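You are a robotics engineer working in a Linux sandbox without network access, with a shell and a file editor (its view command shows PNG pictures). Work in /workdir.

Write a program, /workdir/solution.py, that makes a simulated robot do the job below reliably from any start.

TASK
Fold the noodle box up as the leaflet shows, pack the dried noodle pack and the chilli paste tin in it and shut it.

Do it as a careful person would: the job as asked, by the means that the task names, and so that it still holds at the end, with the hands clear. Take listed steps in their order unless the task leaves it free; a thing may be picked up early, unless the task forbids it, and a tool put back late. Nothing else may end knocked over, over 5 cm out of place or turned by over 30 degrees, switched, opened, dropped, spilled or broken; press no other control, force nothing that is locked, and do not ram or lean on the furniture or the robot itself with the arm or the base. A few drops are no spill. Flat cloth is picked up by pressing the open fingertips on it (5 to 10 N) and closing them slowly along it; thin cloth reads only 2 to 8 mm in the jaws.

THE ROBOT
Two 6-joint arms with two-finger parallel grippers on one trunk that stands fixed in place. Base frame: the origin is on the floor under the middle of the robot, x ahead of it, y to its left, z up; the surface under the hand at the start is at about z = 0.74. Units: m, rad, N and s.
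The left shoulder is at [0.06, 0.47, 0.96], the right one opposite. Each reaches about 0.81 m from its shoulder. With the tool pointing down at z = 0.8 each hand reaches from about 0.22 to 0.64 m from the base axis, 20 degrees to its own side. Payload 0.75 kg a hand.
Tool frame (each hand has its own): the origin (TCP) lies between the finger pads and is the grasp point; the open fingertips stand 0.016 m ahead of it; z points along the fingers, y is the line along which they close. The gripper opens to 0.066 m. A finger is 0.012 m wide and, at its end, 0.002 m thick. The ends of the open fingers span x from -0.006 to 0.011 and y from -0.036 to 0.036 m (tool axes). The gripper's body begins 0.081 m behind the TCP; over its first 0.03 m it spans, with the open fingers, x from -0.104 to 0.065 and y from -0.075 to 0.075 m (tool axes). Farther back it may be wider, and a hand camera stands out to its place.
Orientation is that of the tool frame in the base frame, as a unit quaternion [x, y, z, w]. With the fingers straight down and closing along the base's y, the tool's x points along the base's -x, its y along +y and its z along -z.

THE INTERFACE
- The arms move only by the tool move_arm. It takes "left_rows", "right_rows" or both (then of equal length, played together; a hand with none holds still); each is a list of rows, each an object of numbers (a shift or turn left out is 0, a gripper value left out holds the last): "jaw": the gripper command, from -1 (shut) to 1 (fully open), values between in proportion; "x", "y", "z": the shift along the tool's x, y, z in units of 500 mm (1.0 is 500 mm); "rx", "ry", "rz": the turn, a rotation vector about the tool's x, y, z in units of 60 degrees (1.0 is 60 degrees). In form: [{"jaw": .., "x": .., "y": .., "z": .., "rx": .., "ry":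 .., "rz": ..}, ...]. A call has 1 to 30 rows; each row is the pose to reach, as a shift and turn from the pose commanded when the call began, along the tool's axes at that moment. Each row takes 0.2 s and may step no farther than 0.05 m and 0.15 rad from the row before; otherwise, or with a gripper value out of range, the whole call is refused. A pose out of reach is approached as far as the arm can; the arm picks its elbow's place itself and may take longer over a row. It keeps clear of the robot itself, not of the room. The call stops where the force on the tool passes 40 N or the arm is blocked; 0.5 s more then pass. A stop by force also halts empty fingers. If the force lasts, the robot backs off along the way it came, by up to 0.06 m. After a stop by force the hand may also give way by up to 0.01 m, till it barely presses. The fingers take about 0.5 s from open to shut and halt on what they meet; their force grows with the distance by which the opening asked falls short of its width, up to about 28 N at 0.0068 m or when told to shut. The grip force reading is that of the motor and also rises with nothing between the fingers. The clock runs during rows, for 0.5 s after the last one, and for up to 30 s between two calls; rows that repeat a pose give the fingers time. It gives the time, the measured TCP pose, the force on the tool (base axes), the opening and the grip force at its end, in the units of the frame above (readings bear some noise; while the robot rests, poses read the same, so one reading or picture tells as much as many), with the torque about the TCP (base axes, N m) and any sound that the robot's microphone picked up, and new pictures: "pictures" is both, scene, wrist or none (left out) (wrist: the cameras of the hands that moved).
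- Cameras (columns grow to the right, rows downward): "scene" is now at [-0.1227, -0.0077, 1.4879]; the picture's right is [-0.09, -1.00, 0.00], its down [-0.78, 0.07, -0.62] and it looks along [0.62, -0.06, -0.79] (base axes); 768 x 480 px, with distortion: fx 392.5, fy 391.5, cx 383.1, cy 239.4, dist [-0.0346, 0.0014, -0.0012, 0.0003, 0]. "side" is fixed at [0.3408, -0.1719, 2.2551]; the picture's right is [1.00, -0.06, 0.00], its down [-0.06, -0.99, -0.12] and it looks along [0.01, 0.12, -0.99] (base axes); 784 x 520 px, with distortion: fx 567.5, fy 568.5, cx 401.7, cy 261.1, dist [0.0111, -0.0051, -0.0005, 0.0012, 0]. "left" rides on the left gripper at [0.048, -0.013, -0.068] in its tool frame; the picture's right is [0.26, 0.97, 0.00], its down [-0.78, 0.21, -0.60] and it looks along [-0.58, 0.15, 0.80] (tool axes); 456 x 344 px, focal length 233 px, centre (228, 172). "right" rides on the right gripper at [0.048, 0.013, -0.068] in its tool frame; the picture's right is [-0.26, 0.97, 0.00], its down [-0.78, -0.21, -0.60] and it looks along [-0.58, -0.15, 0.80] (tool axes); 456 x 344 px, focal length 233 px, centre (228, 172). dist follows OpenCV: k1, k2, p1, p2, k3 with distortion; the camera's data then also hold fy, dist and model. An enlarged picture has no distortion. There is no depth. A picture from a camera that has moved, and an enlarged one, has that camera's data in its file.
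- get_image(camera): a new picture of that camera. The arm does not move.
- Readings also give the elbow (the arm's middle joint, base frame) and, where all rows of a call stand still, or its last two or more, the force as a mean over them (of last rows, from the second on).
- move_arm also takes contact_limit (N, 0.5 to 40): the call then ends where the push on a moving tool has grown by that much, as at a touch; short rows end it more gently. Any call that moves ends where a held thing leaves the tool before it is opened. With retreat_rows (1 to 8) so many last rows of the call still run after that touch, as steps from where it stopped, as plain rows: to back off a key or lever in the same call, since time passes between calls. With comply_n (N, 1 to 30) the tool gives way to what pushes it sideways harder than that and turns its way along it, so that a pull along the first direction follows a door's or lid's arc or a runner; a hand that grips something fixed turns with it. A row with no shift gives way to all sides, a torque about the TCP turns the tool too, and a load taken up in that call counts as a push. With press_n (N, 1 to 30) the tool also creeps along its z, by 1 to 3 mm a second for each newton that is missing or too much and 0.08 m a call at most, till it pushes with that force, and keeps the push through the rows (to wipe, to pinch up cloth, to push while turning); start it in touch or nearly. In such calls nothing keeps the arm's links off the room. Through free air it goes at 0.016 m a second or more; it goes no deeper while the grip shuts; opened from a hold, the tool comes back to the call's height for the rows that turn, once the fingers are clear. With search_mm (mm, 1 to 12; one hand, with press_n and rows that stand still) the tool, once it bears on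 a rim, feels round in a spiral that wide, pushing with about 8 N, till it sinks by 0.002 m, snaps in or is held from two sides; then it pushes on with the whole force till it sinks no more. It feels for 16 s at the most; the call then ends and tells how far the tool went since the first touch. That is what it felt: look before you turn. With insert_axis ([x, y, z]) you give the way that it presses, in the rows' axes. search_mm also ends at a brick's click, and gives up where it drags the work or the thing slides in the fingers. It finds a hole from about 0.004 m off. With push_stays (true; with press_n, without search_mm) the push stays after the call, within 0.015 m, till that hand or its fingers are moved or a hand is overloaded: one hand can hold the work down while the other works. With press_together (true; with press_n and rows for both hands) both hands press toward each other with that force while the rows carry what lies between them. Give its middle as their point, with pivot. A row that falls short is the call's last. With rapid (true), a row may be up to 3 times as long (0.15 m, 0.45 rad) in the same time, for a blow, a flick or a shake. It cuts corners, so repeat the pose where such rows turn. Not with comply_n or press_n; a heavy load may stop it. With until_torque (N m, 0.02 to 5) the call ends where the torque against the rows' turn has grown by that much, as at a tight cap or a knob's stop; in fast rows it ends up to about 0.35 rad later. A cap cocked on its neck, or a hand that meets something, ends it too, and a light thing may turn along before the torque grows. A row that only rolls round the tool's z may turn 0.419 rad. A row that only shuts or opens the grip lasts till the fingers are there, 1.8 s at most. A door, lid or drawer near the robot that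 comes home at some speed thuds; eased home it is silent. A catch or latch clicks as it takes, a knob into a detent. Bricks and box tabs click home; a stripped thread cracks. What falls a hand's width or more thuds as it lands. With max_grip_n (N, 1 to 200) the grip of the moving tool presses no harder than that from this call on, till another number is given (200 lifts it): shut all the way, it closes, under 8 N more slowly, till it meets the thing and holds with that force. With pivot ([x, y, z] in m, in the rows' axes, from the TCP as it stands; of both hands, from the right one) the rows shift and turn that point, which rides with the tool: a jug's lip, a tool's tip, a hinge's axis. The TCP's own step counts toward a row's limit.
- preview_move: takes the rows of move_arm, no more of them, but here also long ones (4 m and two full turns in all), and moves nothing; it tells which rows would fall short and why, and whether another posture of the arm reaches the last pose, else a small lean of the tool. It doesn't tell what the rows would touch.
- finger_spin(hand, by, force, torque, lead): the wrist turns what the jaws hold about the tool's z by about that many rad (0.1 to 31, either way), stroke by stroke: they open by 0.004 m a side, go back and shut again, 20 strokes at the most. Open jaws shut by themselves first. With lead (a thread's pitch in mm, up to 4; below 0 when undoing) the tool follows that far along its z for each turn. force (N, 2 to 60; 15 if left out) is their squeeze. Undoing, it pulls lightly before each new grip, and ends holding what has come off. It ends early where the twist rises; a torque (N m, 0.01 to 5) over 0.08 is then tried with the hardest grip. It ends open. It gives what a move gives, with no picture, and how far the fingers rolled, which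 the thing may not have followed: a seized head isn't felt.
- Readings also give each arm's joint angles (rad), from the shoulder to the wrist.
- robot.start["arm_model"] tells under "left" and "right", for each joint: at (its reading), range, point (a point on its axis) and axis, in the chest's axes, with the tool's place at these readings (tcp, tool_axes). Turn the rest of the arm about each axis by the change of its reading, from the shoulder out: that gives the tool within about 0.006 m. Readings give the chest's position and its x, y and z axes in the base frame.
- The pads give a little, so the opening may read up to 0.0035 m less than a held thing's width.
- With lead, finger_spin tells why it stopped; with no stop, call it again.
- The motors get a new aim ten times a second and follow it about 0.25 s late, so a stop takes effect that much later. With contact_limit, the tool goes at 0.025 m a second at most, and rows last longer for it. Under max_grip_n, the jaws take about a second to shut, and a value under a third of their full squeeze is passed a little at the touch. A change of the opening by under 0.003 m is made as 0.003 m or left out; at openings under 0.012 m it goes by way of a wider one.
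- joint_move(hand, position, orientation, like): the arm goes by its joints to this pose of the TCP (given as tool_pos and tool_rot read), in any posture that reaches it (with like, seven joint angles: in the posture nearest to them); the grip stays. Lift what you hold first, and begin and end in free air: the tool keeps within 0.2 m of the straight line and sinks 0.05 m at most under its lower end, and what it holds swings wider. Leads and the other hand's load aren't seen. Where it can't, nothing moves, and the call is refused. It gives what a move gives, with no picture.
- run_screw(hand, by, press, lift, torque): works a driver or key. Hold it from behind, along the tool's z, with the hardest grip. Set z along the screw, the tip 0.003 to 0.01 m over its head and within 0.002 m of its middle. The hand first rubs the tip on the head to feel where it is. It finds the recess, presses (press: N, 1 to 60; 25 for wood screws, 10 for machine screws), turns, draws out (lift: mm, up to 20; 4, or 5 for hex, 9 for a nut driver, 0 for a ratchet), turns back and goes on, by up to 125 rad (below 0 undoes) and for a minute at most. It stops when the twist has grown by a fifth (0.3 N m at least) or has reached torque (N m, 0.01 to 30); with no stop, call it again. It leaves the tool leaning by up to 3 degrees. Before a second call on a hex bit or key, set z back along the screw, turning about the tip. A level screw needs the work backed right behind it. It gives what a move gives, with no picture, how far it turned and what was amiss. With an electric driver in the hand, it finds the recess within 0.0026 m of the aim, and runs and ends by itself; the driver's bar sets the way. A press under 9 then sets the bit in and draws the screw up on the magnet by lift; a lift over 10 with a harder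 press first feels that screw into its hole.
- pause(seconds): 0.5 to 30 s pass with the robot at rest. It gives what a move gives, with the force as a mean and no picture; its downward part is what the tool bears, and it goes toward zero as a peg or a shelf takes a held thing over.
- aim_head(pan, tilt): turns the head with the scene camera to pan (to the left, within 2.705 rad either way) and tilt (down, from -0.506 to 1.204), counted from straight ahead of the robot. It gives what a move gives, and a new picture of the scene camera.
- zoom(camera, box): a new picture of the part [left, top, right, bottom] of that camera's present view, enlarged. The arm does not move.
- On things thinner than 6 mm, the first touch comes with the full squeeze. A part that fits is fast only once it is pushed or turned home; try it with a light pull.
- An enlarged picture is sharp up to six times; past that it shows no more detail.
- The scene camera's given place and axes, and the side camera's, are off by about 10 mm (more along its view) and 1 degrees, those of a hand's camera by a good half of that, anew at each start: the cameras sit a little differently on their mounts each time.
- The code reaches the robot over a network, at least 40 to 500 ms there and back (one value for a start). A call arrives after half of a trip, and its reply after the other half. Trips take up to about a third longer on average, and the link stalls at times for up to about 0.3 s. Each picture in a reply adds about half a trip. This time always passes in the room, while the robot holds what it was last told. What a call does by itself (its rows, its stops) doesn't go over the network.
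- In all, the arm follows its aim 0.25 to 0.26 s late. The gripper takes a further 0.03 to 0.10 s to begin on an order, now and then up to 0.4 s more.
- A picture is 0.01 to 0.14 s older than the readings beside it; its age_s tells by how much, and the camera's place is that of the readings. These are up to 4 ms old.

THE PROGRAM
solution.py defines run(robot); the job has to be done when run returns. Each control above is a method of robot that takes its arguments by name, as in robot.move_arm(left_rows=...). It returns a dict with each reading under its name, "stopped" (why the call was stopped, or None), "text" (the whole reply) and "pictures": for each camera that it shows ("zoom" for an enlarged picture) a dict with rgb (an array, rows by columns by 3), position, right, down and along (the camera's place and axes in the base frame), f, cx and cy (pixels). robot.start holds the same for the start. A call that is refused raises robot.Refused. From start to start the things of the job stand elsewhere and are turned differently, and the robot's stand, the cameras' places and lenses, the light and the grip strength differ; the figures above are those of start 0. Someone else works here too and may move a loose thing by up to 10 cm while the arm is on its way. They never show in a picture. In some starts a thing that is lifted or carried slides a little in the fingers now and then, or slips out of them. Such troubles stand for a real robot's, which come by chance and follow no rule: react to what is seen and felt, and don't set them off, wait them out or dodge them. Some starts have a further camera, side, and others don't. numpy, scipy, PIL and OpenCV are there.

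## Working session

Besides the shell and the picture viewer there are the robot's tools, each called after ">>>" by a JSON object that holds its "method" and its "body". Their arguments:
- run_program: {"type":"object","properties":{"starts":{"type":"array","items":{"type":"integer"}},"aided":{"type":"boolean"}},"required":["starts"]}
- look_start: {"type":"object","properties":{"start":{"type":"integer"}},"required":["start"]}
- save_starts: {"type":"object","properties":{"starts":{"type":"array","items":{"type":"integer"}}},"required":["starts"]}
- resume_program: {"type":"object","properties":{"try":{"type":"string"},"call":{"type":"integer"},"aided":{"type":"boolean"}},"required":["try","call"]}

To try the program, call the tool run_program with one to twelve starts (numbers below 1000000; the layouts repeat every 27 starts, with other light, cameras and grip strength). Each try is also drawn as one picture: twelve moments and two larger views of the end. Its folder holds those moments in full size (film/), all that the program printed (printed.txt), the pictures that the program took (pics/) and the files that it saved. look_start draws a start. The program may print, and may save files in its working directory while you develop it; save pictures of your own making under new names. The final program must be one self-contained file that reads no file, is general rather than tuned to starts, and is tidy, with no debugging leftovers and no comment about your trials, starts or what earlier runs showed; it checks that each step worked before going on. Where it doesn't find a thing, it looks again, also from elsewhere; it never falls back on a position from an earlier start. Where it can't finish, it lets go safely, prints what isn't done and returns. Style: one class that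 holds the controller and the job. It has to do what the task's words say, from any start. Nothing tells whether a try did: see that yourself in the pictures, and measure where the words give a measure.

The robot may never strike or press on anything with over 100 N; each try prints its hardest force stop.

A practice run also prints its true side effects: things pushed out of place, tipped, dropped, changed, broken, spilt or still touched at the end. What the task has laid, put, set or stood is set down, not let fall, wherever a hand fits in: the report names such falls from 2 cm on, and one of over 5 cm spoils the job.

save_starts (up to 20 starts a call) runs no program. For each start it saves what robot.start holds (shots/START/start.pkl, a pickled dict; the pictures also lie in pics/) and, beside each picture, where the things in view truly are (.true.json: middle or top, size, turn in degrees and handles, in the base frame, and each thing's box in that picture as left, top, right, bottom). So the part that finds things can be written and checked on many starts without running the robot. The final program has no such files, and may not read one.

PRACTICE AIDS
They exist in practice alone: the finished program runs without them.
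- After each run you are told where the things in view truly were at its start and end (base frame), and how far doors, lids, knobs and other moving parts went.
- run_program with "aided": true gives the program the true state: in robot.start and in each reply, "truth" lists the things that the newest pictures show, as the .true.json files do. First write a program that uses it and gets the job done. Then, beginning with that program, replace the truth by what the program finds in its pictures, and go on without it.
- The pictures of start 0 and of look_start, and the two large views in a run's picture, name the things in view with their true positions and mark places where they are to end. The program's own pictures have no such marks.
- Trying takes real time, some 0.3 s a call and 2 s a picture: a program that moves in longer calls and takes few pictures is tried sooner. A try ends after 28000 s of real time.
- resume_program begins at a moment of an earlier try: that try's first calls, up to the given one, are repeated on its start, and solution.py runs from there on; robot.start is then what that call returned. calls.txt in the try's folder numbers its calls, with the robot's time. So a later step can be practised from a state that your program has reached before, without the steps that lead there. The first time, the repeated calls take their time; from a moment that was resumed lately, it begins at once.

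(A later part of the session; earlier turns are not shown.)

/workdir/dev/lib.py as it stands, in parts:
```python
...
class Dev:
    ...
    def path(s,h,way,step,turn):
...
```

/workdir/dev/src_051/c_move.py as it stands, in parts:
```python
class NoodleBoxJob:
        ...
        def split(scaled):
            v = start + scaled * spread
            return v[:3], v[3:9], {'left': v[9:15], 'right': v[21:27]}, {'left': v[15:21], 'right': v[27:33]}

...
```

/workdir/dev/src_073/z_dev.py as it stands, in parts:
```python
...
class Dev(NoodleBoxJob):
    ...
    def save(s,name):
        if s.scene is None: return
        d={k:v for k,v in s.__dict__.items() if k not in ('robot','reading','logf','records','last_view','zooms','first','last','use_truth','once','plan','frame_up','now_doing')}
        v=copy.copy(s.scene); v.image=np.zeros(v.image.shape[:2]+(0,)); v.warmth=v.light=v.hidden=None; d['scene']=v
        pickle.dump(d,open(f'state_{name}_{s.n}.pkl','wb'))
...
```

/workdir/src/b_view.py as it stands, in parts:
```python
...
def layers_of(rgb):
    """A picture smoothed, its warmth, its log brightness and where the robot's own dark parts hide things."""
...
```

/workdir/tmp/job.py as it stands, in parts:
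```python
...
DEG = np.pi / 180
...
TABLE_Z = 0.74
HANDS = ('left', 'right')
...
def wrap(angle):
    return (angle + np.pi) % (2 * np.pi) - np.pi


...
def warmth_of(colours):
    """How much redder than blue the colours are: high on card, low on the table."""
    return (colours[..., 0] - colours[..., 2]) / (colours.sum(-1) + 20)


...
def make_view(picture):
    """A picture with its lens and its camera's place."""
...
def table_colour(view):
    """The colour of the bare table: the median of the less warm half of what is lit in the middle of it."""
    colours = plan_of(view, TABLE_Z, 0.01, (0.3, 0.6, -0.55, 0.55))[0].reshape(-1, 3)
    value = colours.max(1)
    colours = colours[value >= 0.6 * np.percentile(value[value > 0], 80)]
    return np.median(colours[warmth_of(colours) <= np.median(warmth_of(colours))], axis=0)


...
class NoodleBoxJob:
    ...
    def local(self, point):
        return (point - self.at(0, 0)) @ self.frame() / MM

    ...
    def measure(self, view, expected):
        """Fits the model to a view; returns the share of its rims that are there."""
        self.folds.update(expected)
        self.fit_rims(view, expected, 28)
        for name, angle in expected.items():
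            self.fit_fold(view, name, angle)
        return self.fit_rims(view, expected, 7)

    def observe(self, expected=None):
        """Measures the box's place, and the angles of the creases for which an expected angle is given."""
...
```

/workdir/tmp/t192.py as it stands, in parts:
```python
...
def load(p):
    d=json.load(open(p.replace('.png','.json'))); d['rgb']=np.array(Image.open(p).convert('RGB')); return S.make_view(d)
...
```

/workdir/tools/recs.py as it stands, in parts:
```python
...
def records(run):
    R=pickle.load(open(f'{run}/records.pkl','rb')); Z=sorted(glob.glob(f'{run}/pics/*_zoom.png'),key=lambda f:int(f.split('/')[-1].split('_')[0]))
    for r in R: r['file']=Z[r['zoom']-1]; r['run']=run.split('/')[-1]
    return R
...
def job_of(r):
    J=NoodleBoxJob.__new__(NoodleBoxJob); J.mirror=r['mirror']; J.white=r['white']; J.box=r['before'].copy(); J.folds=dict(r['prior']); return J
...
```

```bash
cd /workdir && cat src/z_dev.py; for f in recs ttest caltest dry; do echo "--- $f"; cat tools/$f.py; done; ls runs/*/records.pkl | wc -l; ls runs/*/records.pkl | cut -d/ -f2 | cut -d_ -f1 | uniq -c
```

```text
# ================================================================ development only
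import pickle, sys, copy, base64, time
np.set_printoptions(precision=4,suppress=True,linewidth=170)
NAMES={'side-':'left side','side+':'right side','front ear-':'left front ear','front ear+':'right front ear','back ear-':'left back ear','back ear+':'right back ear','front':'front wall','top':'wall top','inner':'inner wall','back':'back wall','lid':'lid','tongue':'lid tongue'}
SHORT={'side-':'S-','side+':'S+','front ear-':'F-','front ear+':'F+','back ear-':'B-','back ear+':'B+','front':'FW','top':'WT','inner':'IW','back':'BW','lid':'LID','tongue':'TG'}
class Dev(NoodleBoxJob):
    use_truth=True; first=0; last=99; once=False
    def __init__(s,robot):
        s.truth={}; s.n=0; s.T=np.zeros(3); s.records=[]; s.zooms=0; s.old={}; s.logf=open('log.txt','a')
        for t in robot.start.get('truth') or []: s.truth[t['name']]=t
        super().__init__(robot)
    def log(s,*a,loud=False):
        print(*a,file=s.logf,flush=True)
        if loud: print(*a)
    def call(s,control,**a):
        r=super().call(control,**a); s.n+=1; s.zooms+=control=='zoom'
        for t in r.get('truth') or []: s.truth[t['name']]=t
        for l in r.get('text','').split('\n'):
            if l and control in('move_arm','joint_move','pause') and not l.startswith(('clock','left_','right_','chest','head pan','stops so','left joints allow','right joints allow')) and 'times; it has' not in l: s.log('   TXT',s.n,l[:200])
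        return r
    def true_box(s):
        t=s.truth; b=t['noodle box']; c=np.array(b['centre'][:2]); yaw=b['yaw']*DEG
        if 'noodle box left side' in t and 'noodle box right side' in t:
            d=np.array(t['noodle box right side']['pivot'])-t['noodle box left side']['pivot']; y2=np.arctan2(d[1],d[0])
            if abs(wrap(y2-yaw))<0.8*DEG: yaw+=np.clip(wrap(y2-yaw),-.5*DEG,.5*DEG)
        return np.array([*c,yaw])
    def mapped(s,t): return np.array([*(rot_z(s.T[2])[:2,:2]@t[:2]+s.T[:2]),t[2]+s.T[2]])
    def now(s,n):
        if s.mirror<0: n=n.translate(str.maketrans('+-','-+'))
        return s.truth.get('noodle box '+NAMES[n],{}).get('now',0)
    def angles(s):
        o=[]
        for k,v in SHORT.items():
            a=s.now(k)
            if abs(a-s.old.get(k,0))>1.2: o.append(f"{v}={a:.{int(abs(a)<5)}f}"); s.old[k]=a
        return ' '.join(o)
    def calibrate(s):
        super().calibrate()
        s.log('cal mirror',s.mirror); [s.log((s.arm_error[h]*1000).round(0)) for h in HANDS]
        if s.truth:
            t=s.true_box(); a=wrap(s.box[2]-t[2]); s.T=np.array([*(s.box[:2]-rot_z(a)[:2,:2]@t[:2]),a]); s.log('cal vs truth',((s.box-t)[:2]*1000).round(1),round(a/DEG,2))
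    def move(s,ways,**o):
        try: super().move(ways,**o)
        finally:
            f=getattr(s,"frame_up",sys._getframe(1)); t=f"[{s.n}] {f.f_code.co_name}:{f.f_lineno}"
            for h in ways:
                p=s.local(s.pose(h)[0]); e=p-s.local(s.aim[h][0])
                t+=f" {h[0]} {p[0]:.0f} {p[1]:.0f} {p[2]:.1f} e {e[0]:.0f} {e[1]:.0f} {e[2]:.0f} g{s.opening(h):.0f}"
            if s.truth and s.found_at:
                b=s.mapped(s.true_box()); d=s.local(np.array([*b[:2],TABLE_Z])); tl=s.truth['noodle box']['tilt']
                t+=f" |box {d[0]:.0f} {d[1]:.0f} {wrap(b[2]-s.box[2])/DEG:.1f}"+(f" tilt {tl}" if tl else '')+' '+s.angles()
            s.log(t,'F',*[f"{np.linalg.norm(s.reading[h+'_contact_force']):.0f}" for h in HANDS])
    def measure(s,view,expected):
        s.quality=super().measure(view,expected); return s.quality
    def look_at(s,points,margin):
        s.last_view=super().look_at(points,margin); return s.last_view
    def observe(s,expected=None):
        before=s.box.copy(); prior=dict(s.folds); f=sys._getframe(1); t0=time.process_time()
        if s.use_truth:
            s.folds.update(expected or {}); s.look_at(s.card_corners(),0.04)
        else:
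            try: super().observe(expected)
            except RuntimeError: s.log(f"[{s.n}] OBS FAILED {f.f_code.co_name}:{f.f_lineno}",s.quality,expected); raise
        t=f"[{s.n}] OBS {f.f_code.co_name}:{f.f_lineno} {time.process_time()-t0:.1f}s"
        if s.truth:
            b=s.mapped(s.true_box()); A={k:s.now(k) for k in NAMES}; v=copy.copy(s.last_view); v.image=v.warmth=v.light=v.hidden=None
            s.records.append(dict(zoom=s.zooms,n=s.n,view=v.__dict__,before=before,prior=prior,expected=expected,box=b,folds=A,mirror=s.mirror,white=s.white,tag=f.f_code.co_name,tilt=s.truth['noodle box']['tilt']))
            pickle.dump(s.records,open('records.pkl','wb'))
            if s.use_truth:
                s.box=b; s.folds.update({k:A[k] for k in expected or {}})
            d=s.local(np.array([*b[:2],TABLE_Z])); t+=f" err {d[0]:.1f} {d[1]:.1f} {wrap(b[2]-s.box[2])/DEG:.1f} "+' '.join(f"{SHORT[k]}={s.folds[k]:.0f}({A[k]:.0f})" for k in expected or {})
        else: t+=' '+' '.join(f"{SHORT[k]}={s.folds[k]:.0f}" for k in expected or {})
        s.log(t,f"moved {np.linalg.norm((s.box-before)[:2])*1000:.0f}",'q%.2f'%getattr(s,'quality',0))
    def item_error(s,item,p):
        if p is None or item.name not in s.truth: return p
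        t=s.truth[item.name]; q=s.mapped(np.array([*t['centre'][:2],t['yaw']*DEG]))
        return f"at {s.local(on_table(p))[:2].round(0)} err {((p-q)[:2]*1000).round(1)} {wrap(2*(p[2]-q[2]))/2/DEG*(item is PACK):.1f} z {t['centre'][2]} tilt {t['tilt']}"
    def find_item(s,item):
        p=super().find_item(item); s.log(f'[{s.n}] find',item.name,s.item_error(item,p)); return p
    def spot_near(s,view,item,place,lifted=0.0):
        p=super().spot_near(view,item,place,lifted); s.log(f'[{s.n}] close',item.name,s.item_error(item,p),'held %s'%((p-place)[:2]*1000).round(0) if lifted and p is not None else ''); return p
    def stages(s):
        def wrapped(i,name,f):
            def g():
                s.log(f'[{s.n}] STAGE {i} {name}'); s.save(i); f()
                if s.truth and i in(7,): print(f'[{s.n}]',i,' '.join(f"{SHORT[k]}={s.now(k):.0f}" for k in {3:['side+','side-'],5:['side+','side-','front ear+','front ear-','back ear+','back ear-'],6:['front','top','inner'],7:['back','lid','tongue'],10:list(SHORT)}[i]))
            return g
        return [(n,wrapped(i,n,f),c) for i,(n,f,c) in enumerate(super().stages()) if s.first<=i<=s.last]
    def recover(s,c):
        s.log('RECOVER',sys.exc_info()[1]); super().recover(c)
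        if s.once: raise KeyboardInterrupt
    def save(s,name):
        if s.scene is None: return
        d={k:v for k,v in s.__dict__.items() if k not in ('robot','reading','logf','records','last_view','zooms','first','last','use_truth','once','plan','frame_up','now_doing')}
        v=copy.copy(s.scene); v.image=np.zeros(v.image.shape[:2]+(0,)); v.warmth=v.light=v.hidden=None; d['scene']=v
        pickle.dump(d,open(f'state_{name}_{s.n}.pkl','wb'))
    def load(s,blob):
        d=pickle.loads(base64.b64decode(blob)); d['old']={}; s.__dict__.update(d)
def run(robot):
    s=Dev(robot)
    if BLOB: s.load(BLOB)
    s.__dict__.update(OPTIONS)
    with suppress(KeyboardInterrupt): s.run()
--- recs
import sys,glob,pickle,json; sys.path.insert(0,'/workdir/tmp')
from job import *
from PIL import Image
def records(run):
    R=pickle.load(open(f'{run}/records.pkl','rb')); Z=sorted(glob.glob(f'{run}/pics/*_zoom.png'),key=lambda f:int(f.split('/')[-1].split('_')[0]))
    for r in R: r['file']=Z[r['zoom']-1]; r['run']=run.split('/')[-1]
    return R
def view_of(r):
    v=SimpleNamespace(**r['view']); v.rgb=np.array(Image.open(r['file']).convert('RGB')); v.__dict__.update(layers_of(v.rgb)); return v
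def job_of(r):
    J=NoodleBoxJob.__new__(NoodleBoxJob); J.mirror=r['mirror']; J.white=r['white']; J.box=r['before'].copy(); J.folds=dict(r['prior']); return J
def draw(r,box=None,folds=None,im=None,col=(0,255,0)):
    v=view_of(r); J=job_of(r); J.box=r['box'] if box is None else box; F=panel_frames(folds or r['folds'])
    if im is None: im=(255*(v.rgb[...,::-1]/255.)**0.8).astype(np.uint8).copy()
    for n in PANELS:
        for a,b in zip(PANELS[n][3],PANELS[n][3][1:]+PANELS[n][3][:1]):
            for s in np.linspace(0,1,int(np.hypot(*np.subtract(a,b))/9)+2):
                p=project(v,J.at(*(F[n][0]@[*(np.array(a)*(1-s)+np.array(b)*s),1]+F[n][1]))); cv2.circle(im,tuple(np.int32(p+.5)),0,col,-1)
    return im
def sheet(ims,cols,W=512):
    ims=[cv2.resize(i,(W,W*5//8),interpolation=cv2.INTER_AREA) for i in ims]
    while len(ims)%cols: ims.append(ims[0]*0)
    cv2.imwrite('/workdir/tmp/sheet.jpg',np.vstack([np.hstack(ims[i:i+cols]) for i in range(0,len(ims),cols)]),[1,90])
--- ttest
"""ttest.py run... : replays observe() on recorded zooms."""
import sys,time; sys.path.insert(0,'/workdir/tools')
from recs import *
from multiprocessing import Pool
SH={'side-':'S-','side+':'S+','front ear-':'F-','front ear+':'F+','back ear-':'B-','back ear+':'B+','front':'FW','top':'WT','inner':'IW','back':'BW','lid':'LID','tongue':'TG'}
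def one(r):
    J=job_of(r); v=view_of(r); t=time.time(); rng=np.random.default_rng(r['n']); J.box=J.box+rng.uniform(-1,1,3)*[.008,.008,.03]
    e=r['expected'] or {n:J.folds[n] for n in ['back','lid'] if 5<J.folds['back']<80}
    if J.folds['front']>80: J.folds.update(LOCKED)
    if e.get('front')==43: e=dict(front=43,top=38,inner=5)
    if e.get('front')==89 and r['folds']['front']<70: e=dict(front=51,top=57,inner=60)
    q=J.measure(v,e); d=J.local(np.array([*r['box'][:2],TABLE_Z]))
    return dict(run=r['run'],i=r['i'],tag=r['tag'],q=q,d=np.array([d[0],d[1],wrap(r['box'][2]-J.box[2])/DEG]),A={n:(J.folds[n],r['folds'][n]) for n in e},t=time.time()-t,box=J.box,folds=J.folds,tilt=r['tilt'])
if __name__=='__main__':
    R=[]
    for run in sys.argv[1:]:
        X=records(run); last=None; k=0
        for i,r in enumerate(X):
            r['i']=i; key=(r['tag'],str(r['expected']),round(sum(r['prior'].values())/30)); k=k+1 if key==last else 0; last=key
            if not r['tilt']>2 and k<2 and not(r['expected'] and len(r['expected'])>5) and i<110: R.append(r)
    O=Pool(2).map(one,R); pickle.dump(O,open('tmp/tt.pkl','wb'))
    D=np.array([o['d'] for o in O]); print(len(O),'median |err|',np.median(abs(D),0).round(2),'95%',np.percentile(abs(D),95,0).round(2),'q 5%',np.percentile([o['q'] for o in O],[1,5,50]).round(2),'time',max(o['t'] for o in O))
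    E={}
    for o in O:
        for n,(a,b) in o['A'].items(): E.setdefault(SH[n]+('hi' if b>60 else 'lo'),[]).append(a-b)
    print(' '.join(f"{k}:{len(v)}:{np.median(v):.1f}/{np.abs(v).max():.0f}" for k,v in sorted(E.items())))
    bad=[o for o in O if o['q']<0.65 or abs(o['d'][:2]).max()>2.5 or abs(o['d'][2])>1.3 or any(abs(a-b)>4 for n,(a,b) in o['A'].items() if n not in('top','inner'))]
    print('bad',len(bad))
    for o in bad[:25]: print(o['run'],o['i'],o['tag'],'q%.2f'%o['q'],o['d'].round(1),' '.join(f"{SH[n]}={a:.0f}({b:.0f})" for n,(a,b) in o['A'].items()),o['tilt'] or '')
--- caltest
import sys,glob,json,pickle,time; sys.path.insert(0,'/workdir/tmp')
from job import *
from PIL import Image
np.set_printoptions(precision=1,suppress=True,linewidth=200)
def pic(f):
    d=json.load(open(f[:-4]+'.json')); d['rgb']=np.array(Image.open(f).convert('RGB')); return d
d0=pickle.load(open('/workdir/runs/051_start0/cal.pkl','rb'))
TOLD={h:[x['view']['told'] for x in d0['data'] if x['kind']=='view' and x['view']['hand']==h] for h in HANDS}
TOLD={h:(np.mean([t[0] for t in T],0),Rotation.from_matrix([t[1] for t in T]).mean().as_matrix()) for h,T in TOLD.items()}
def view_of(J,f):
    kind=f[:-4].split('_')[-1]
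    if kind not in HANDS: return J.head_view(pic(f))
    v=make_view(pic(f)); v.hand=kind; v.told=TOLD[kind]; axes=v.axes@v.told[1].T; v.joints=inverse(kind,v.origin-axes@v.told[0],axes)[0]; return v
def new():
    J=NoodleBoxJob.__new__(NoodleBoxJob); J.arm_error={h:np.zeros(18) for h in HANDS}; J.head_error=np.zeros(6); J.mirror=1; return J
if __name__=='__main__':
  for n in sys.argv[1:]:
    J=new(); fs=sorted(glob.glob(f'/workdir/runs/051_start{n}/pics/*.png'))[4:]
    sc=J.head_view(pic(fs[0])); J.box,_=search_blank(sc); J.white=table_colour(sc)
    V=[view_of(J,f) for f in fs[1:15]]; t0=time.time()
    T={t['name']:t for f in glob.glob(f'/workdir/shots/{n}/pics/*.true.json') for t in json.load(open(f))['things']}['noodle box']
    for rough in (True,False):
        ok=J.fit_calibration(V,rough); print(n,len(ok),J.sizes,(J.box[:2]-T['centre'][:2])*1000,f"{wrap(J.box[2]-T['yaw']*DEG)/DEG:.1f} {time.time()-t0:.1f}s")
    try: d=pickle.load(open(f'/workdir/runs/051_start{n}/cal.pkl','rb'))
    except OSError: continue
    z=[]
    for x in d['data']:
        if x['kind']=='touch':
            tip,axes=true_pose(x['hand'],x['joints'],J.arm_error[x['hand']]); z.append((tip+J.finger_offset(axes,0,(0,0)))[2]*1000-742)
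    print('   touch',np.array(z))
--- dry
"""dry.py layout... : plays tmp/job.py on an ideal robot and reports reach and clearance."""
import traceback,sys,pickle,json,glob,importlib.util; sys.path.insert(0,'/workdir/dev')
from geo import *
sp=importlib.util.spec_from_file_location('sol','/workdir/tmp/job.py'); M=importlib.util.module_from_spec(sp); sp.loader.exec_module(M)
FAST='-f' in sys.argv
class Fake:
    class Refused(Exception): pass
    def __init__(s):
        s.P={h:M.NoodleBoxJob.rest_pose(h) for h in HANDS}; s.jaw={h:1 for h in HANDS}; s.n=0; s.width={}; s.start=s.rep(); s.last=''; s.rows=0
    def rep(s):
        r={'stopped':None,'text':'heard: click' if s.n%2 else '','clock':0}
        for h,(t,R) in s.P.items():
            r[h+'_tool_pos']=t-R@TIP; r[h+'_tool_rot']=Rotation.from_matrix(R).as_quat(); r[h+'_contact_force']=np.zeros(3); r[h+'_grip_width']=max((s.jaw[h]+1)*0.033,s.width.get(h,0)); r[h+'_grasp_force']=0
        return r
    def check(s,moving):
        o={}
        for h in moving:
            l=limits(h,*s.P[h])
            if l: o[h]=(0,' '.join(l))
        if FAST: return o
        A={h:arm(h,*s.P[h],s.jaw[h]) for h in HANDS}; g=gap(A['left'],A['right'])
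        if g[0]<0.012: o['arms']=(g[0],f'{g[0]*1000:.0f} {g[1]}/{g[2]}')
        J=s.job; F=J.folds if J.mirror>0 else {k.translate(str.maketrans('+-','-+')):v for k,v in J.folds.items()}
        Bx=[b for b in boxparts(J.box,F)]
        tag=[f.name for f in traceback.extract_stack() if f.filename.endswith('job.py')]
        for h in moving:
            p=plate(A[h]); w=low(A[h])
            if p[0]<0.010: o[h+' plate']=(p[0],f'{p[0]*1000:.0f} {p[1]}')
            if w[0]<0.005: o[h+' table']=(w[0],f'{w[0]*1000:.0f} {w[1]}')
            g=gap(A[h] if 'rest' in tag or s.P[h][0][2]>0.815 else A[h][2:],Bx)
            if g[0]<0.006: o[h+' box']=(g[0],f'{g[0]*1000:.0f} {g[1]}/{g[2]}')
        return o
    def move_arm(s,left_rows=None,right_rows=None,**k):
        s.n+=1; S=dict(s.P); R={'left':left_rows,'right':right_rows}; W={}
        for i in range(len(left_rows or right_rows)):
            s.rows+=1
            for h,rows in R.items():
                if rows:
                    r=rows[i]; t,A=S[h]; B=A@from_vector(np.array([r['rx'],r['ry'],r['rz']])*60*DEG)
                    s.P[h]=(t-A@TIP+A@[r['x'],r['y'],r['z']]*0.5+B@TIP,B); s.jaw[h]=r['jaw']
            for a,b in s.check([h for h in R if R[h]]).items():
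                if a not in W or b[0]<=W[a][0]: W[a]=b
        t='; '.join(f'{a}: {b[1]}' for a,b in W.items())
        if t and t!=s.last: print('!!',s.n,[f'{f.name}:{f.lineno}' for f in traceback.extract_stack() if f.filename.endswith('job.py') and f.name not in('move','play','call','run','<lambda>')][-2:],t)
        s.last=t
        return s.rep()
    def joint_move(s,hand,position,orientation,like=None):
        s.n+=1; R=Rotation.from_quat(orientation).as_matrix(); s.P[hand]=(np.array(position)+R@TIP,R); return s.rep()
    def pause(s,**k): s.n+=1; s.rows+=k['seconds']*5; return s.rep()
M.SAG[:]=0; M.FRICTION[:]=0; M.STIFFNESS[:]=1e9; M.LIFT_LEAD=-1e-6
class Dry(M.NoodleBoxJob):
    def calibrate(s):
        b=s.T['noodle box']; s.box=np.array([*b['centre'][:2],b['yaw']*DEG]); s.mirror=1 if np.cos(s.box[2])<0 else -1; s.front_hand,s.back_hand=HANDS[::s.mirror]; s.found_at=s.box[0]
        s.items={i.name:np.array([*s.T[i.name]['centre'][:2],s.T[i.name]['yaw']*DEG*(i is M.PACK)]) for i in (M.PACK,M.TIN)}; s.packed=set()
    def observe(s,e=None): s.folds.update(e or {})
    def find_item(s,i): return s.items[i.name]
    def hand_view(s,h): return h
    def draw_out(s,i,p): super().draw_out(i,p); s.items[i.name]=p+[0.1,0,0]; print('   draw')
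    def look_at(s,*a): return None
    def spot_near(s,h,i,p,lifted=0):
        if h is None: return p if s.folds['back']<80 else None
        s.robot.width[h]=i.size[1]*MM; return p
    def pick_up(s,h,i,p,g,rim):
        a,goal=super().pick_up(h,i,p,g,rim); s.items[i.name]=np.array(goal)*[1,1,i is M.PACK]
        print('   carry',i.name,h,'rim',rim,'lean %.0f'%(np.arccos(-a[2,2])/DEG),np.round(goal,2))
        if rim: s.packed.add(i.name)
        return a,goal
    def rest(s,*h): super().rest(*h); s.robot.width={}
    def fold_side(s,side,f): super().fold_side(side,f); s.folds[M.panel('side',side)]=87
    def roll_front(s): s.folds.update(front=89,top=90,inner=90); super().roll_front()
for n in [a for a in sys.argv[1:] if a[0]!='-']:
    print('== layout',n); R=Fake(); J=R.job=Dry(R); J.T={}
    for f in glob.glob(f'/workdir/shots/{n}/pics/*.true.json'):
        for t in json.load(open(f))['things']: J.T[t['name']]=t
    J.run(); print('calls',R.n,'time',R.rows*0.2+R.n*0.7)
90
      2 050
      8 051
      8 053
      1 054
      1 055
      1 056
      1 057
      1 058
     12 059
     12 060
     12 061
      7 063
     12 064
      1 067
      2 071
      3 072
      6 073
```

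```bash
cd /workdir && cat > tools/camstat.py <<'E'
import sys,glob,json,numpy as np,cv2
sys.path.insert(0,'/workdir/tmp')
from job import *
from PIL import Image
def pic(f):
    d=json.load(open(f[:-4]+'.json')); d['rgb']=np.array(Image.open(f).convert('RGB')); return d
seen={}
for r in sorted(glob.glob('/workdir/runs/0[5-9]*_start*'))+sorted(glob.glob('/workdir/shots/*')):
    n=r.split('start')[-1].split('/')[-1]
    if glob.glob(r+'/pics/*_scene.png'): seen.setdefault(n,r)
S={'scene':[],'left':[],'right':[]}
for n,r in seen.items():
    for c in S:
        fs=sorted(glob.glob(r+f'/pics/*_{c}.png'))
        if not fs: continue
        d=pic(fs[0]); a=d['rgb'].astype(np.float32); v=make_view(d)
        w=table_colour(v)
        hp=a-cv2.GaussianBlur(a,(0,0),1.5); 
        m=np.abs(v.image-w).max(-1)<15
        if m.sum()<500: continue
        g=1.48*np.median(np.abs(hp[m][:,0]-hp[m][:,2]))
        S[c].append((int(n),w.mean(),warmth_of(w),(w[1]-(w[0]+w[2])/2)/w.sum(),g,g/w.mean()*100))
np.set_printoptions(precision=3,suppress=True,linewidth=200)
for c,v in S.items():
    v=np.array(v); print(c,len(v)); 
    for i,k in enumerate(('bright','warmth','green','grain','grain%'),1):
        print('  ',k,np.percentile(v[:,i],[0,5,50,95,100]),'lo',v[np.argsort(v[:,i])[:3],0],'hi',v[np.argsort(-v[:,i])[:3],0])
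    print('   192:',v[v[:,0]==192])
E
python3 tools/camstat.py
```

```text
scene 138
   bright [127.523 146.724 173.907 216.38  231.621] lo [191.  12.  23.] hi [ 69. 130. 173.]
   warmth [0.013 0.028 0.058 0.088 0.099] lo [180.  68.  17.] hi [161.  11. 139.]
   green [-0.006 -0.001  0.005  0.012  0.014] lo [185. 161. 191.] hi [163. 160. 135.]
   grain [0.562 0.601 0.79  1.344 1.568] lo [ 81. 172. 119.] hi [ 66. 113.  52.]
   grain% [0.277 0.32  0.446 0.827 0.942] lo [130. 180.  10.] hi [ 26.   8. 113.]
   192: [[192.    216.83    0.028   0.005   0.829   0.382]]
left 138
   bright [129.808 139.414 159.408 194.967 218.975] lo [184. 151. 107.] hi [162.  66.  69.]
   warmth [-0.044  0.026  0.059  0.085  0.105] lo [192.  15.  54.] hi [188. 161. 121.]
   green [-0.006 -0.002  0.004  0.013  0.018] lo [ 24.  82. 189.] hi [192. 135. 166.]
   grain [0.559 0.586 0.885 1.454 1.523] lo [ 54. 111.  71.] hi [149.  55.  21.]
   grain% [0.322 0.367 0.557 0.868 0.961] lo [ 82. 178.  54.] hi [ 65.  20. 192.]
   192: [[192.    145.795  -0.044   0.018   1.369   0.939]]
right 138
   bright [120.252 134.961 155.237 189.871 220.199] lo [ 60.  11. 155.] hi [ 55.   9. 183.]
   warmth [0.005 0.032 0.059 0.087 0.106] lo [182. 186.  15.] hi [94.  1. 58.]
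   green [-0.008 -0.001  0.006  0.013  0.027] lo [147. 156.  58.] hi [176. 177.  87.]
   grain [0.529 0.583 0.86  1.4   1.536] lo [ 95.  74. 155.] hi [165. 108.  65.]
   grain% [0.28  0.344 0.559 0.895 1.087] lo [ 55. 174. 183.] hi [ 11. 108.  65.]
   192: [[192.    146.964   0.024   0.004   0.837   0.57 ]]
```

```bash
cd /workdir && cat > tools/stress.py <<'E'
"""stress.py modes run... : replays observe()'s fit on degraded zooms."""
import sys,time; sys.path.insert(0,'/workdir/tools')
from recs import *
from multiprocessing import Pool
cv2.setNumThreads(1)
SH={'side-':'S-','side+':'S+','front ear-':'F-','front ear+':'F+','back ear-':'B-','back ear+':'B+','front':'FW','top':'WT','inner':'IW','back':'BW','lid':'LID','tongue':'TG'}
def degrade(rgb,mode,seed=0):
    r=np.random.default_rng(seed); a=rgb.astype(np.float32)
    noise=lambda k: cv2.GaussianBlur(r.normal(0,1,a.shape).astype(np.float32),(0,0),0.6)*k
    if 'blur' in mode: a=cv2.GaussianBlur(a,(0,0),1.3)
    if 'cool' in mode: a=a*[0.85,1.02,1.15]
    if 'warm' in mode: a=a*[1.1,1,0.87]
    if 'dark' in mode: a=a*0.6+noise(3)
    if 'bright' in mode: a=a*1.25
    if 'grain' in mode: a=a+noise(6)
    return np.clip(a,0,255).astype(np.uint8)
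def one(job):
    r,mode=job
    J=job_of(r); v=SimpleNamespace(**r['view']); v.__dict__.update(layers_of(degrade(np.array(Image.open(r['file']).convert('RGB')),mode,r['n'])))
    e=r['expected'] or {n:J.folds[n] for n in ['back','lid'] if 5<J.folds['back']<80}
    q=J.measure(v,e); d=J.local(np.array([*r['box'][:2],TABLE_Z]))
    return dict(run=r['run'],i=r['i'],file=r['file'],mode=mode,tag=r['tag'],q=q,d=np.array([d[0],d[1],wrap(r['box'][2]-J.box[2])/DEG]),A={n:(J.folds[n],r['folds'][n]) for n in e},tilt=r['tilt'])
def isbad(o): return o['q']<0.62 or abs(o['d'][:2]).max()>3.5 or abs(o['d'][2])>2 or any(abs(a-b)>6 for n,(a,b) in o['A'].items() if n not in('top','inner'))
if __name__=='__main__':
    R=[]
    for run in sys.argv[2:]:
        for i,r in enumerate(records(run)):
            r['i']=i
            if r['expected'] or i%4==0: R.append(r)
    A=[]
    for mode in sys.argv[1].split(','):
        with Pool(2) as p: O=p.map(one,[(r,mode) for r in R])
        A+=O
        D=np.array([o['d'] for o in O]); bad=[o for o in O if isbad(o)]
        print(mode,len(O),'95%',np.percentile(abs(D),95,0).round(2),'q',np.percentile([o['q'] for o in O],[0,1,5,50]).round(2),'bad',len(bad),flush=True)
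        for o in bad[:8]: print('   ',o['run'],o['i'],o['tag'],'q%.2f'%o['q'],o['d'].round(1),' '.join(f"{SH[n]}={a:.0f}({b:.0f})" for n,(a,b) in o['A'].items()),o['tilt'] or '')
    pickle.dump(A,open('tmp/stress.pkl','wb'))
E
time timeout 570 python3 tools/stress.py plain,grain,cool runs/064_*
```

```text
plain 296 95% [0.9  0.86 0.3 ] q [0.79 0.81 0.87 0.95] bad 1
    064_start162 50 press_lid q0.83 [-0.2  0.8 -0.1] LID=78(87) 
grain 296 95% [0.9  0.87 0.31] q [0.81 0.82 0.87 0.95] bad 1
    064_start154 47 press_lid q0.91 [0.4 0.7 0.4] LID=76(88) 
cool 296 95% [1.19 0.89 0.32] q [0.77 0.81 0.88 0.94] bad 5
    064_start147 42 tuck_tongue q1.00 [ 5.9 -0.9  0.1] LID=76(72) 
    064_start149 49 press_lid q0.84 [ 4.8  0.6 -0. ] LID=91(87) 
    064_start151 7 lift_near_side q0.78 [0.4 0.1 0.1] S+=23(12) 
    064_start155 33 fold_front q0.91 [0.1 0.1 0.1] FW=97(0) WT=97(-0) IW=93(-0) 
    064_start162 50 press_lid q0.92 [ 4.6  0.9 -0.1] LID=91(87) 
real	5m46.496s
user	11m1.233s
sys	0m8.276s
```

```bash
cd /workdir && python3 -c "
from PIL import Image
ims=[Image.open(f'runs/074_start192/pics/{n}.png') for n in ('000_left','000_right','005_left','050_right')]
w,h=ims[0].size
m=Image.new('RGB',(w*2,h*2))
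for i,im in enumerate(ims): m.paste(im,((i%2)*w,(i//2)*h))
m.save('tmp/m192.png')
"; (python3 tools/stress.py warm,dark,bright,blur runs/064_* > tmp/stress2.txt 2>&1 &)
```

```text
(no output)
```

View /workdir/tmp/m192.png

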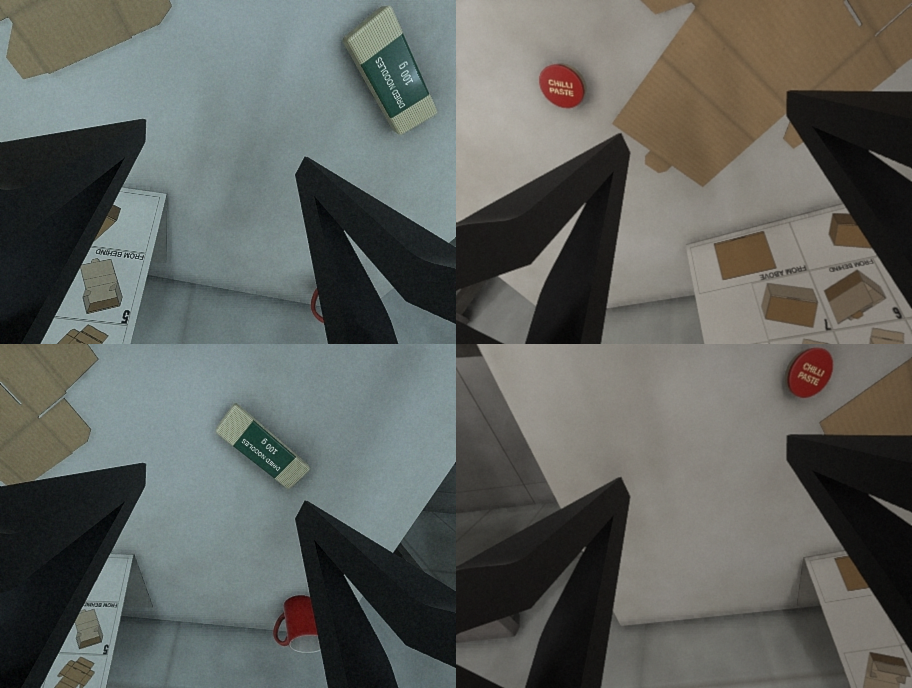

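```bash
cd /workdir && sleep 480; cat tmp/stress2.txt
```

```text
warm 296 95% [0.89 0.88 0.3 ] q [0.72 0.78 0.85 0.94] bad 3
    064_start154 47 press_lid q0.91 [0.4 0.7 0.4] LID=77(88) 
    064_start160 47 press_lid q0.91 [-0.  -0.   0.2] LID=76(89) 
    064_start162 50 press_lid q0.84 [-0.2  0.8 -0.1] LID=81(87) 
dark 296 95% [0.91 0.88 0.31] q [0.8  0.83 0.9  0.95] bad 4
    064_start149 49 press_lid q0.88 [-0.   0.7  0. ] LID=77(87) 
    064_start151 43 press_lid q0.85 [0.2 0.2 0.2] LID=76(89) 
    064_start154 47 press_lid q0.92 [0.4 0.7 0.4] LID=76(88) 
    064_start162 50 press_lid q0.85 [-0.2  0.9 -0.1] LID=77(87) 
bright 296 95% [0.89 0.86 0.3 ] q [0.79 0.82 0.86 0.95] bad 2
    064_start160 47 press_lid q0.88 [-0.  -0.1  0.2] LID=76(89) 
    064_start162 50 press_lid q0.83 [-0.2  0.8 -0.1] LID=78(87) 
```

```bash
cd /workdir && cat tmp/stress2.txt | tail -5; cp -r src dev/src_074b; grep -n "white" src/*.py
```

```text
    064_start154 47 press_lid q0.92 [0.4 0.7 0.4] LID=76(88) 
    064_start162 50 press_lid q0.85 [-0.2  0.9 -0.1] LID=77(87) 
bright 296 95% [0.89 0.86 0.3 ] q [0.79 0.82 0.86 0.95] bad 2
    064_start160 47 press_lid q0.88 [-0.  -0.1  0.2] LID=76(89) 
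    064_start162 50 press_lid q0.83 [-0.2  0.8 -0.1] LID=78(87) 
src/b_view.py:86:def turn_onto_flat(view, place, white):
src/b_view.py:88:    evidence = np.clip((view.warmth - warmth_of(white) - 0.07) / 0.04, -1, 1) * (1 - view.hidden)
src/b_view.py:168:def spot_item(view, item, z, area, white):
src/b_view.py:172:    colours = colours * white.mean() / white
src/b_view.py:175:    pale = tint > 0.4 * np.maximum(light, 0.6 * white.sum())           # grain on dark things is no pale colour
src/c_move.py:12:        self.white = {}
src/c_move.py:292:            sight = sight_flat(view, turn_onto_flat(view, place, self.white[view.hand]), 16) if rough else sight_flat(view, place, 6)
src/c_move.py:334:                self.white[None] = table_colour(self.scene)
src/c_move.py:350:            self.white[hand] = np.median([table_colour(view) for view in views if view.hand == hand], axis=0)
src/e_job.py:486:            place = spot_item(view, item, z, (0.15, 0.66, -0.7, 0.7), self.white[view.hand])
src/e_job.py:494:        return spot_item(view, item, TABLE_Z + lifted + (item.size[2] - 1) * MM, area, self.white[view.hand])
src/z_dev.py:69:            s.records.append(dict(zoom=s.zooms,n=s.n,view=v.__dict__,before=before,prior=prior,expected=expected,box=b,folds=A,mirror=s.mirror,white=s.white,tag=f.f_code.co_name,tilt=s.truth['noodle box']['tilt']))
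```

```bash
cd /workdir && cat > tmp/wb.py <<'E'
import sys,glob,json,numpy as np
sys.path.insert(0,'/workdir/tmp')
from job import *
from PIL import Image
def pic(f):
    d=json.load(open(f[:-4]+'.json')); d['rgb']=np.array(Image.open(f).convert('RGB')); return d
def num(f): return int(f.split('/')[-1].split('_')[0])
O=[]
for r in [r for p in ('062','065','066','074') for r in sorted(glob.glob(f'/workdir/runs/{p}_*'))]:
    for h in HANDS:
        F=sorted(glob.glob(r+f'/pics/*_{h}.png'),key=num)
        W=np.array([table_colour(make_view(pic(f))) for f in F[1:14]])
        a,b=W[0],np.median(W[1:],0); ratio=a/b
        O.append((ratio.mean(),warmth_of(a)-warmth_of(b),(ratio[1]-(ratio[0]+ratio[2])/2)/ratio.sum(),np.ptp(warmth_of(W[1:])),W[1:].mean(1).min()/a.mean(),W[1:].mean(1).max()/a.mean()))
np.set_printoptions(precision=3,suppress=True)
print(np.percentile(O,[0,5,50,95,100],axis=0))
E
python3 tmp/wb.py; tail -4 tmp/stress2.txt
```

```text
[[ 0.894 -0.005 -0.002  0.003  0.623  0.941]
 [ 0.935 -0.004 -0.001  0.004  0.646  0.975]
 [ 1.014 -0.002 -0.     0.084  0.804  1.075]
 [ 1.125  0.001  0.001  0.123  0.953  1.187]
 [ 1.157  0.002  0.001  0.125  0.982  1.269]]
    064_start162 50 press_lid q0.83 [-0.2  0.8 -0.1] LID=78(87) 
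blur 296 95% [0.98 0.91 0.34] q [0.78 0.84 0.91 0.96] bad 2
    064_start154 47 press_lid q0.91 [0.5 0.7 0.5] LID=76(88) 
    064_start155 33 fold_front q0.78 [0.4 0.2 0.1] FW=31(0) WT=-1(-0) IW=0(-0) 
```

```bash
cd /workdir && grep -n "fold_front\|raise_front\|prise" runs/064_start155/log.txt | sed -n '/STAGE 6/,$p' | head -5; awk '/STAGE 6/,/STAGE 7/' runs/064_start155/log.txt | cut -c1-170 | head -50
```

```text
[227] STAGE 6 rolling the front wall over
[228] hold_down:959 r 0 42 104.9 e 0 1 1 g30 |box -0 0 0.1  F 6 7
[229] OBS check_unmoved:871 0.2s err 0.0 -0.1 0.1  moved 1 q0.92
[230] hold_down:961 r -0 42 6.3 e -0 1 0 g31 |box -1 -0 0.1  F 6 15
[231] hold_down:962 r -0 42 5.7 e 0 -0 -1 g30 |box -1 -0 0.1  F 4 17
[232] OBS check_unmoved:871 0.3s err -0.2 0.5 0.1  moved 1 q0.94
[233] prise:987 l -27 -169 106.9 e 3 -1 -0 g66 |box -0 1 0.1  F 8 17
[234] prise:989 l -28 -168 8.0 e 2 1 1 g66 |box -0 1 0.1  F 10 16
[235] prise:993 l -21 -161 8.2 e -12 -15 0 g66 |box 1 0 0.1  F 5 18
[236] prise:994 l -19 -161 13.0 e -9 -14 -3 g66 |box 1 1 0.4 FW=2.0 F 7 19
[237] prise:995 l -26 -168 8.8 e 1 0 -2 g66 |box 1 1 0.1 FW=0.6 F 6 18
[238] prise:989 l -31 -167 8.2 e -1 2 1 g66 |box 1 1 0.4  F 7 17
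[239] prise:993 l -26 -160 8.4 e -13 -15 0 g66 |box 1 1 0.4  F 7 19
[240] prise:994 l -23 -159 12.4 e -10 -14 -4 g66 |box 1 2 0.4 FW=2.2 WT=1.6 IW=1.3 F 7 20
[241] prise:995 l -23 -156 28.3 e -10 -13 0 g66 |box 1 2 0.7 FW=4.5 WT=6 IW=6 F 7 19
[242] raise_front:1152 l -10 -150 39.0 e 0 1 1 g66 |box 1 2 0.7 FW=8 WT=8 IW=8 F 7 18
[243] raise_front:1152 l -3 -135 42.1 e 8 11 0 g66 |box 1 2 0.7 FW=0.1 WT=-0.2 IW=-0.1 F 9 20
[244] raise_front:1152 l -2 -131 44.9 e 9 11 -0 g66 |box 1 2 0.7  F 10 18
[245] raise_front:1152 l -2 -124 50.9 e 8 8 -1 g66 |box 1 2 0.7  F 10 18
[246] raise_front:1152 l -4 -115 56.0 e 6 8 -2 g55 |box 1 2 0.7  F 10 17
[247] raise_front:1152 l -5 -112 57.2 e 6 6 -0 g40 |box 1 2 0.7  F 10 19
[248] raise_front:1152 l -5 -107 54.9 e 6 5 -0 g24 |box 1 2 0.7  F 10 18
[249] raise_front:1153 l -8 -128 37.1 e 3 -1 -3 g0 |box 1 2 0.7  F 13 18
[251] raise_front:1155 l -10 -60 97.7 e -0 -2 -1 g0 |box 1 2 0.7  F 16 18
[253] raise_front:1158 l -12 -106 133.5 e -2 -1 -2 g30 |box 1 2 0.7  F 13 19
[254] rest:604 l 87 -414 261.2 e 3 0 1 g30 |box 1 2 0.7  F 7 19
[255] OBS fold_front:1204 1.5s err 0.3 0.2 0.1 FW=0(0) WT=-2(-0) IW=2(-0) moved 2 q0.99
[256] prise:987 l -28 -168 108.3 e 2 1 1 g66 |box 0 0 0.1  F 8 18
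[257] prise:989 l -28 -168 7.9 e 1 0 1 g66 |box 0 0 0.1  F 11 18
[258] prise:993 l -22 -162 7.9 e -12 -15 -0 g66 |box 0 0 0.1  F 7 19
[259] prise:994 l -17 -161 10.9 e -7 -15 -5 g66 |box 0 0 0.1  F 8 21
[260] prise:995 l -26 -169 9.4 e 2 -1 -2 g66 |box 0 0 0.1  F 8 20
[261] prise:989 l -29 -168 8.1 e 1 1 1 g66 |box 0 0 0.1  F 9 19
[262] prise:993 l -24 -161 8.4 e -13 -15 0 g66 |box 0 0 0.1  F 6 20
[263] prise:994 l -21 -161 12.9 e -10 -15 -3 g66 |box 0 1 0.4 FW=2.0 WT=1.3 F 7 20
[264] prise:995 l -21 -159 25.7 e -10 -15 -2 g66 |box 0 1 0.4 FW=3.5 WT=6 IW=5 F 7 21
[265] raise_front:1152 l -12 -152 36.9 e -2 -1 -1 g66 |box 0 1 0.4 FW=7 WT=9 IW=8 F 11 20
[266] raise_front:1152 l -3 -135 42.0 e 8 11 -0 g66 |box 0 1 0.4 FW=0.3 WT=-0.4 IW=-0.2 F 9 20
[267] raise_front:1152 l -1 -130 44.4 e 9 11 -1 g66 |box 0 1 0.4  F 10 20
[268] raise_front:1152 l -2 -123 49.4 e 8 9 -2 g66 |box 0 1 0.4  F 10 19
[269] raise_front:1152 l -4 -116 57.3 e 6 6 -0 g55 |box 0 1 0.4  F 10 20
[270] raise_front:1152 l -4 -111 56.6 e 6 6 -1 g40 |box 0 1 0.4  F 10 20
[271] raise_front:1152 l -5 -107 54.6 e 6 5 -1 g24 |box 0 1 0.4  F 12 19
[272] raise_front:1153 l -8 -128 36.1 e 2 -1 -4 g0 |box 0 1 0.4  F 12 20
[274] raise_front:1155 l -10 -60 99.7 e 1 -1 1 g0 |box 0 0 0.4  F 16 19
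[276] raise_front:1158 l -11 -108 133.5 e -1 -3 -2 g30 |box -1 0 0.5  F 12 19
[277] rest:604 l 80 -417 261.3 e 1 1 1 g30 |box -1 0 0.5  F 7 19
[278] OBS fold_front:1204 2.2s err -0.3 -0.2 0.1 FW=0(0) WT=-3(-0) IW=3(-0) moved 1 q1.00
[279] prise:987 l -28 -171 107.6 e 2 -2 0 g66 |box -0 -0 0.1  F 8 19
[280] prise:989 l -28 -170 8.0 e 2 -1 1 g66 |box -0 -0 0.1  F 16 17
```

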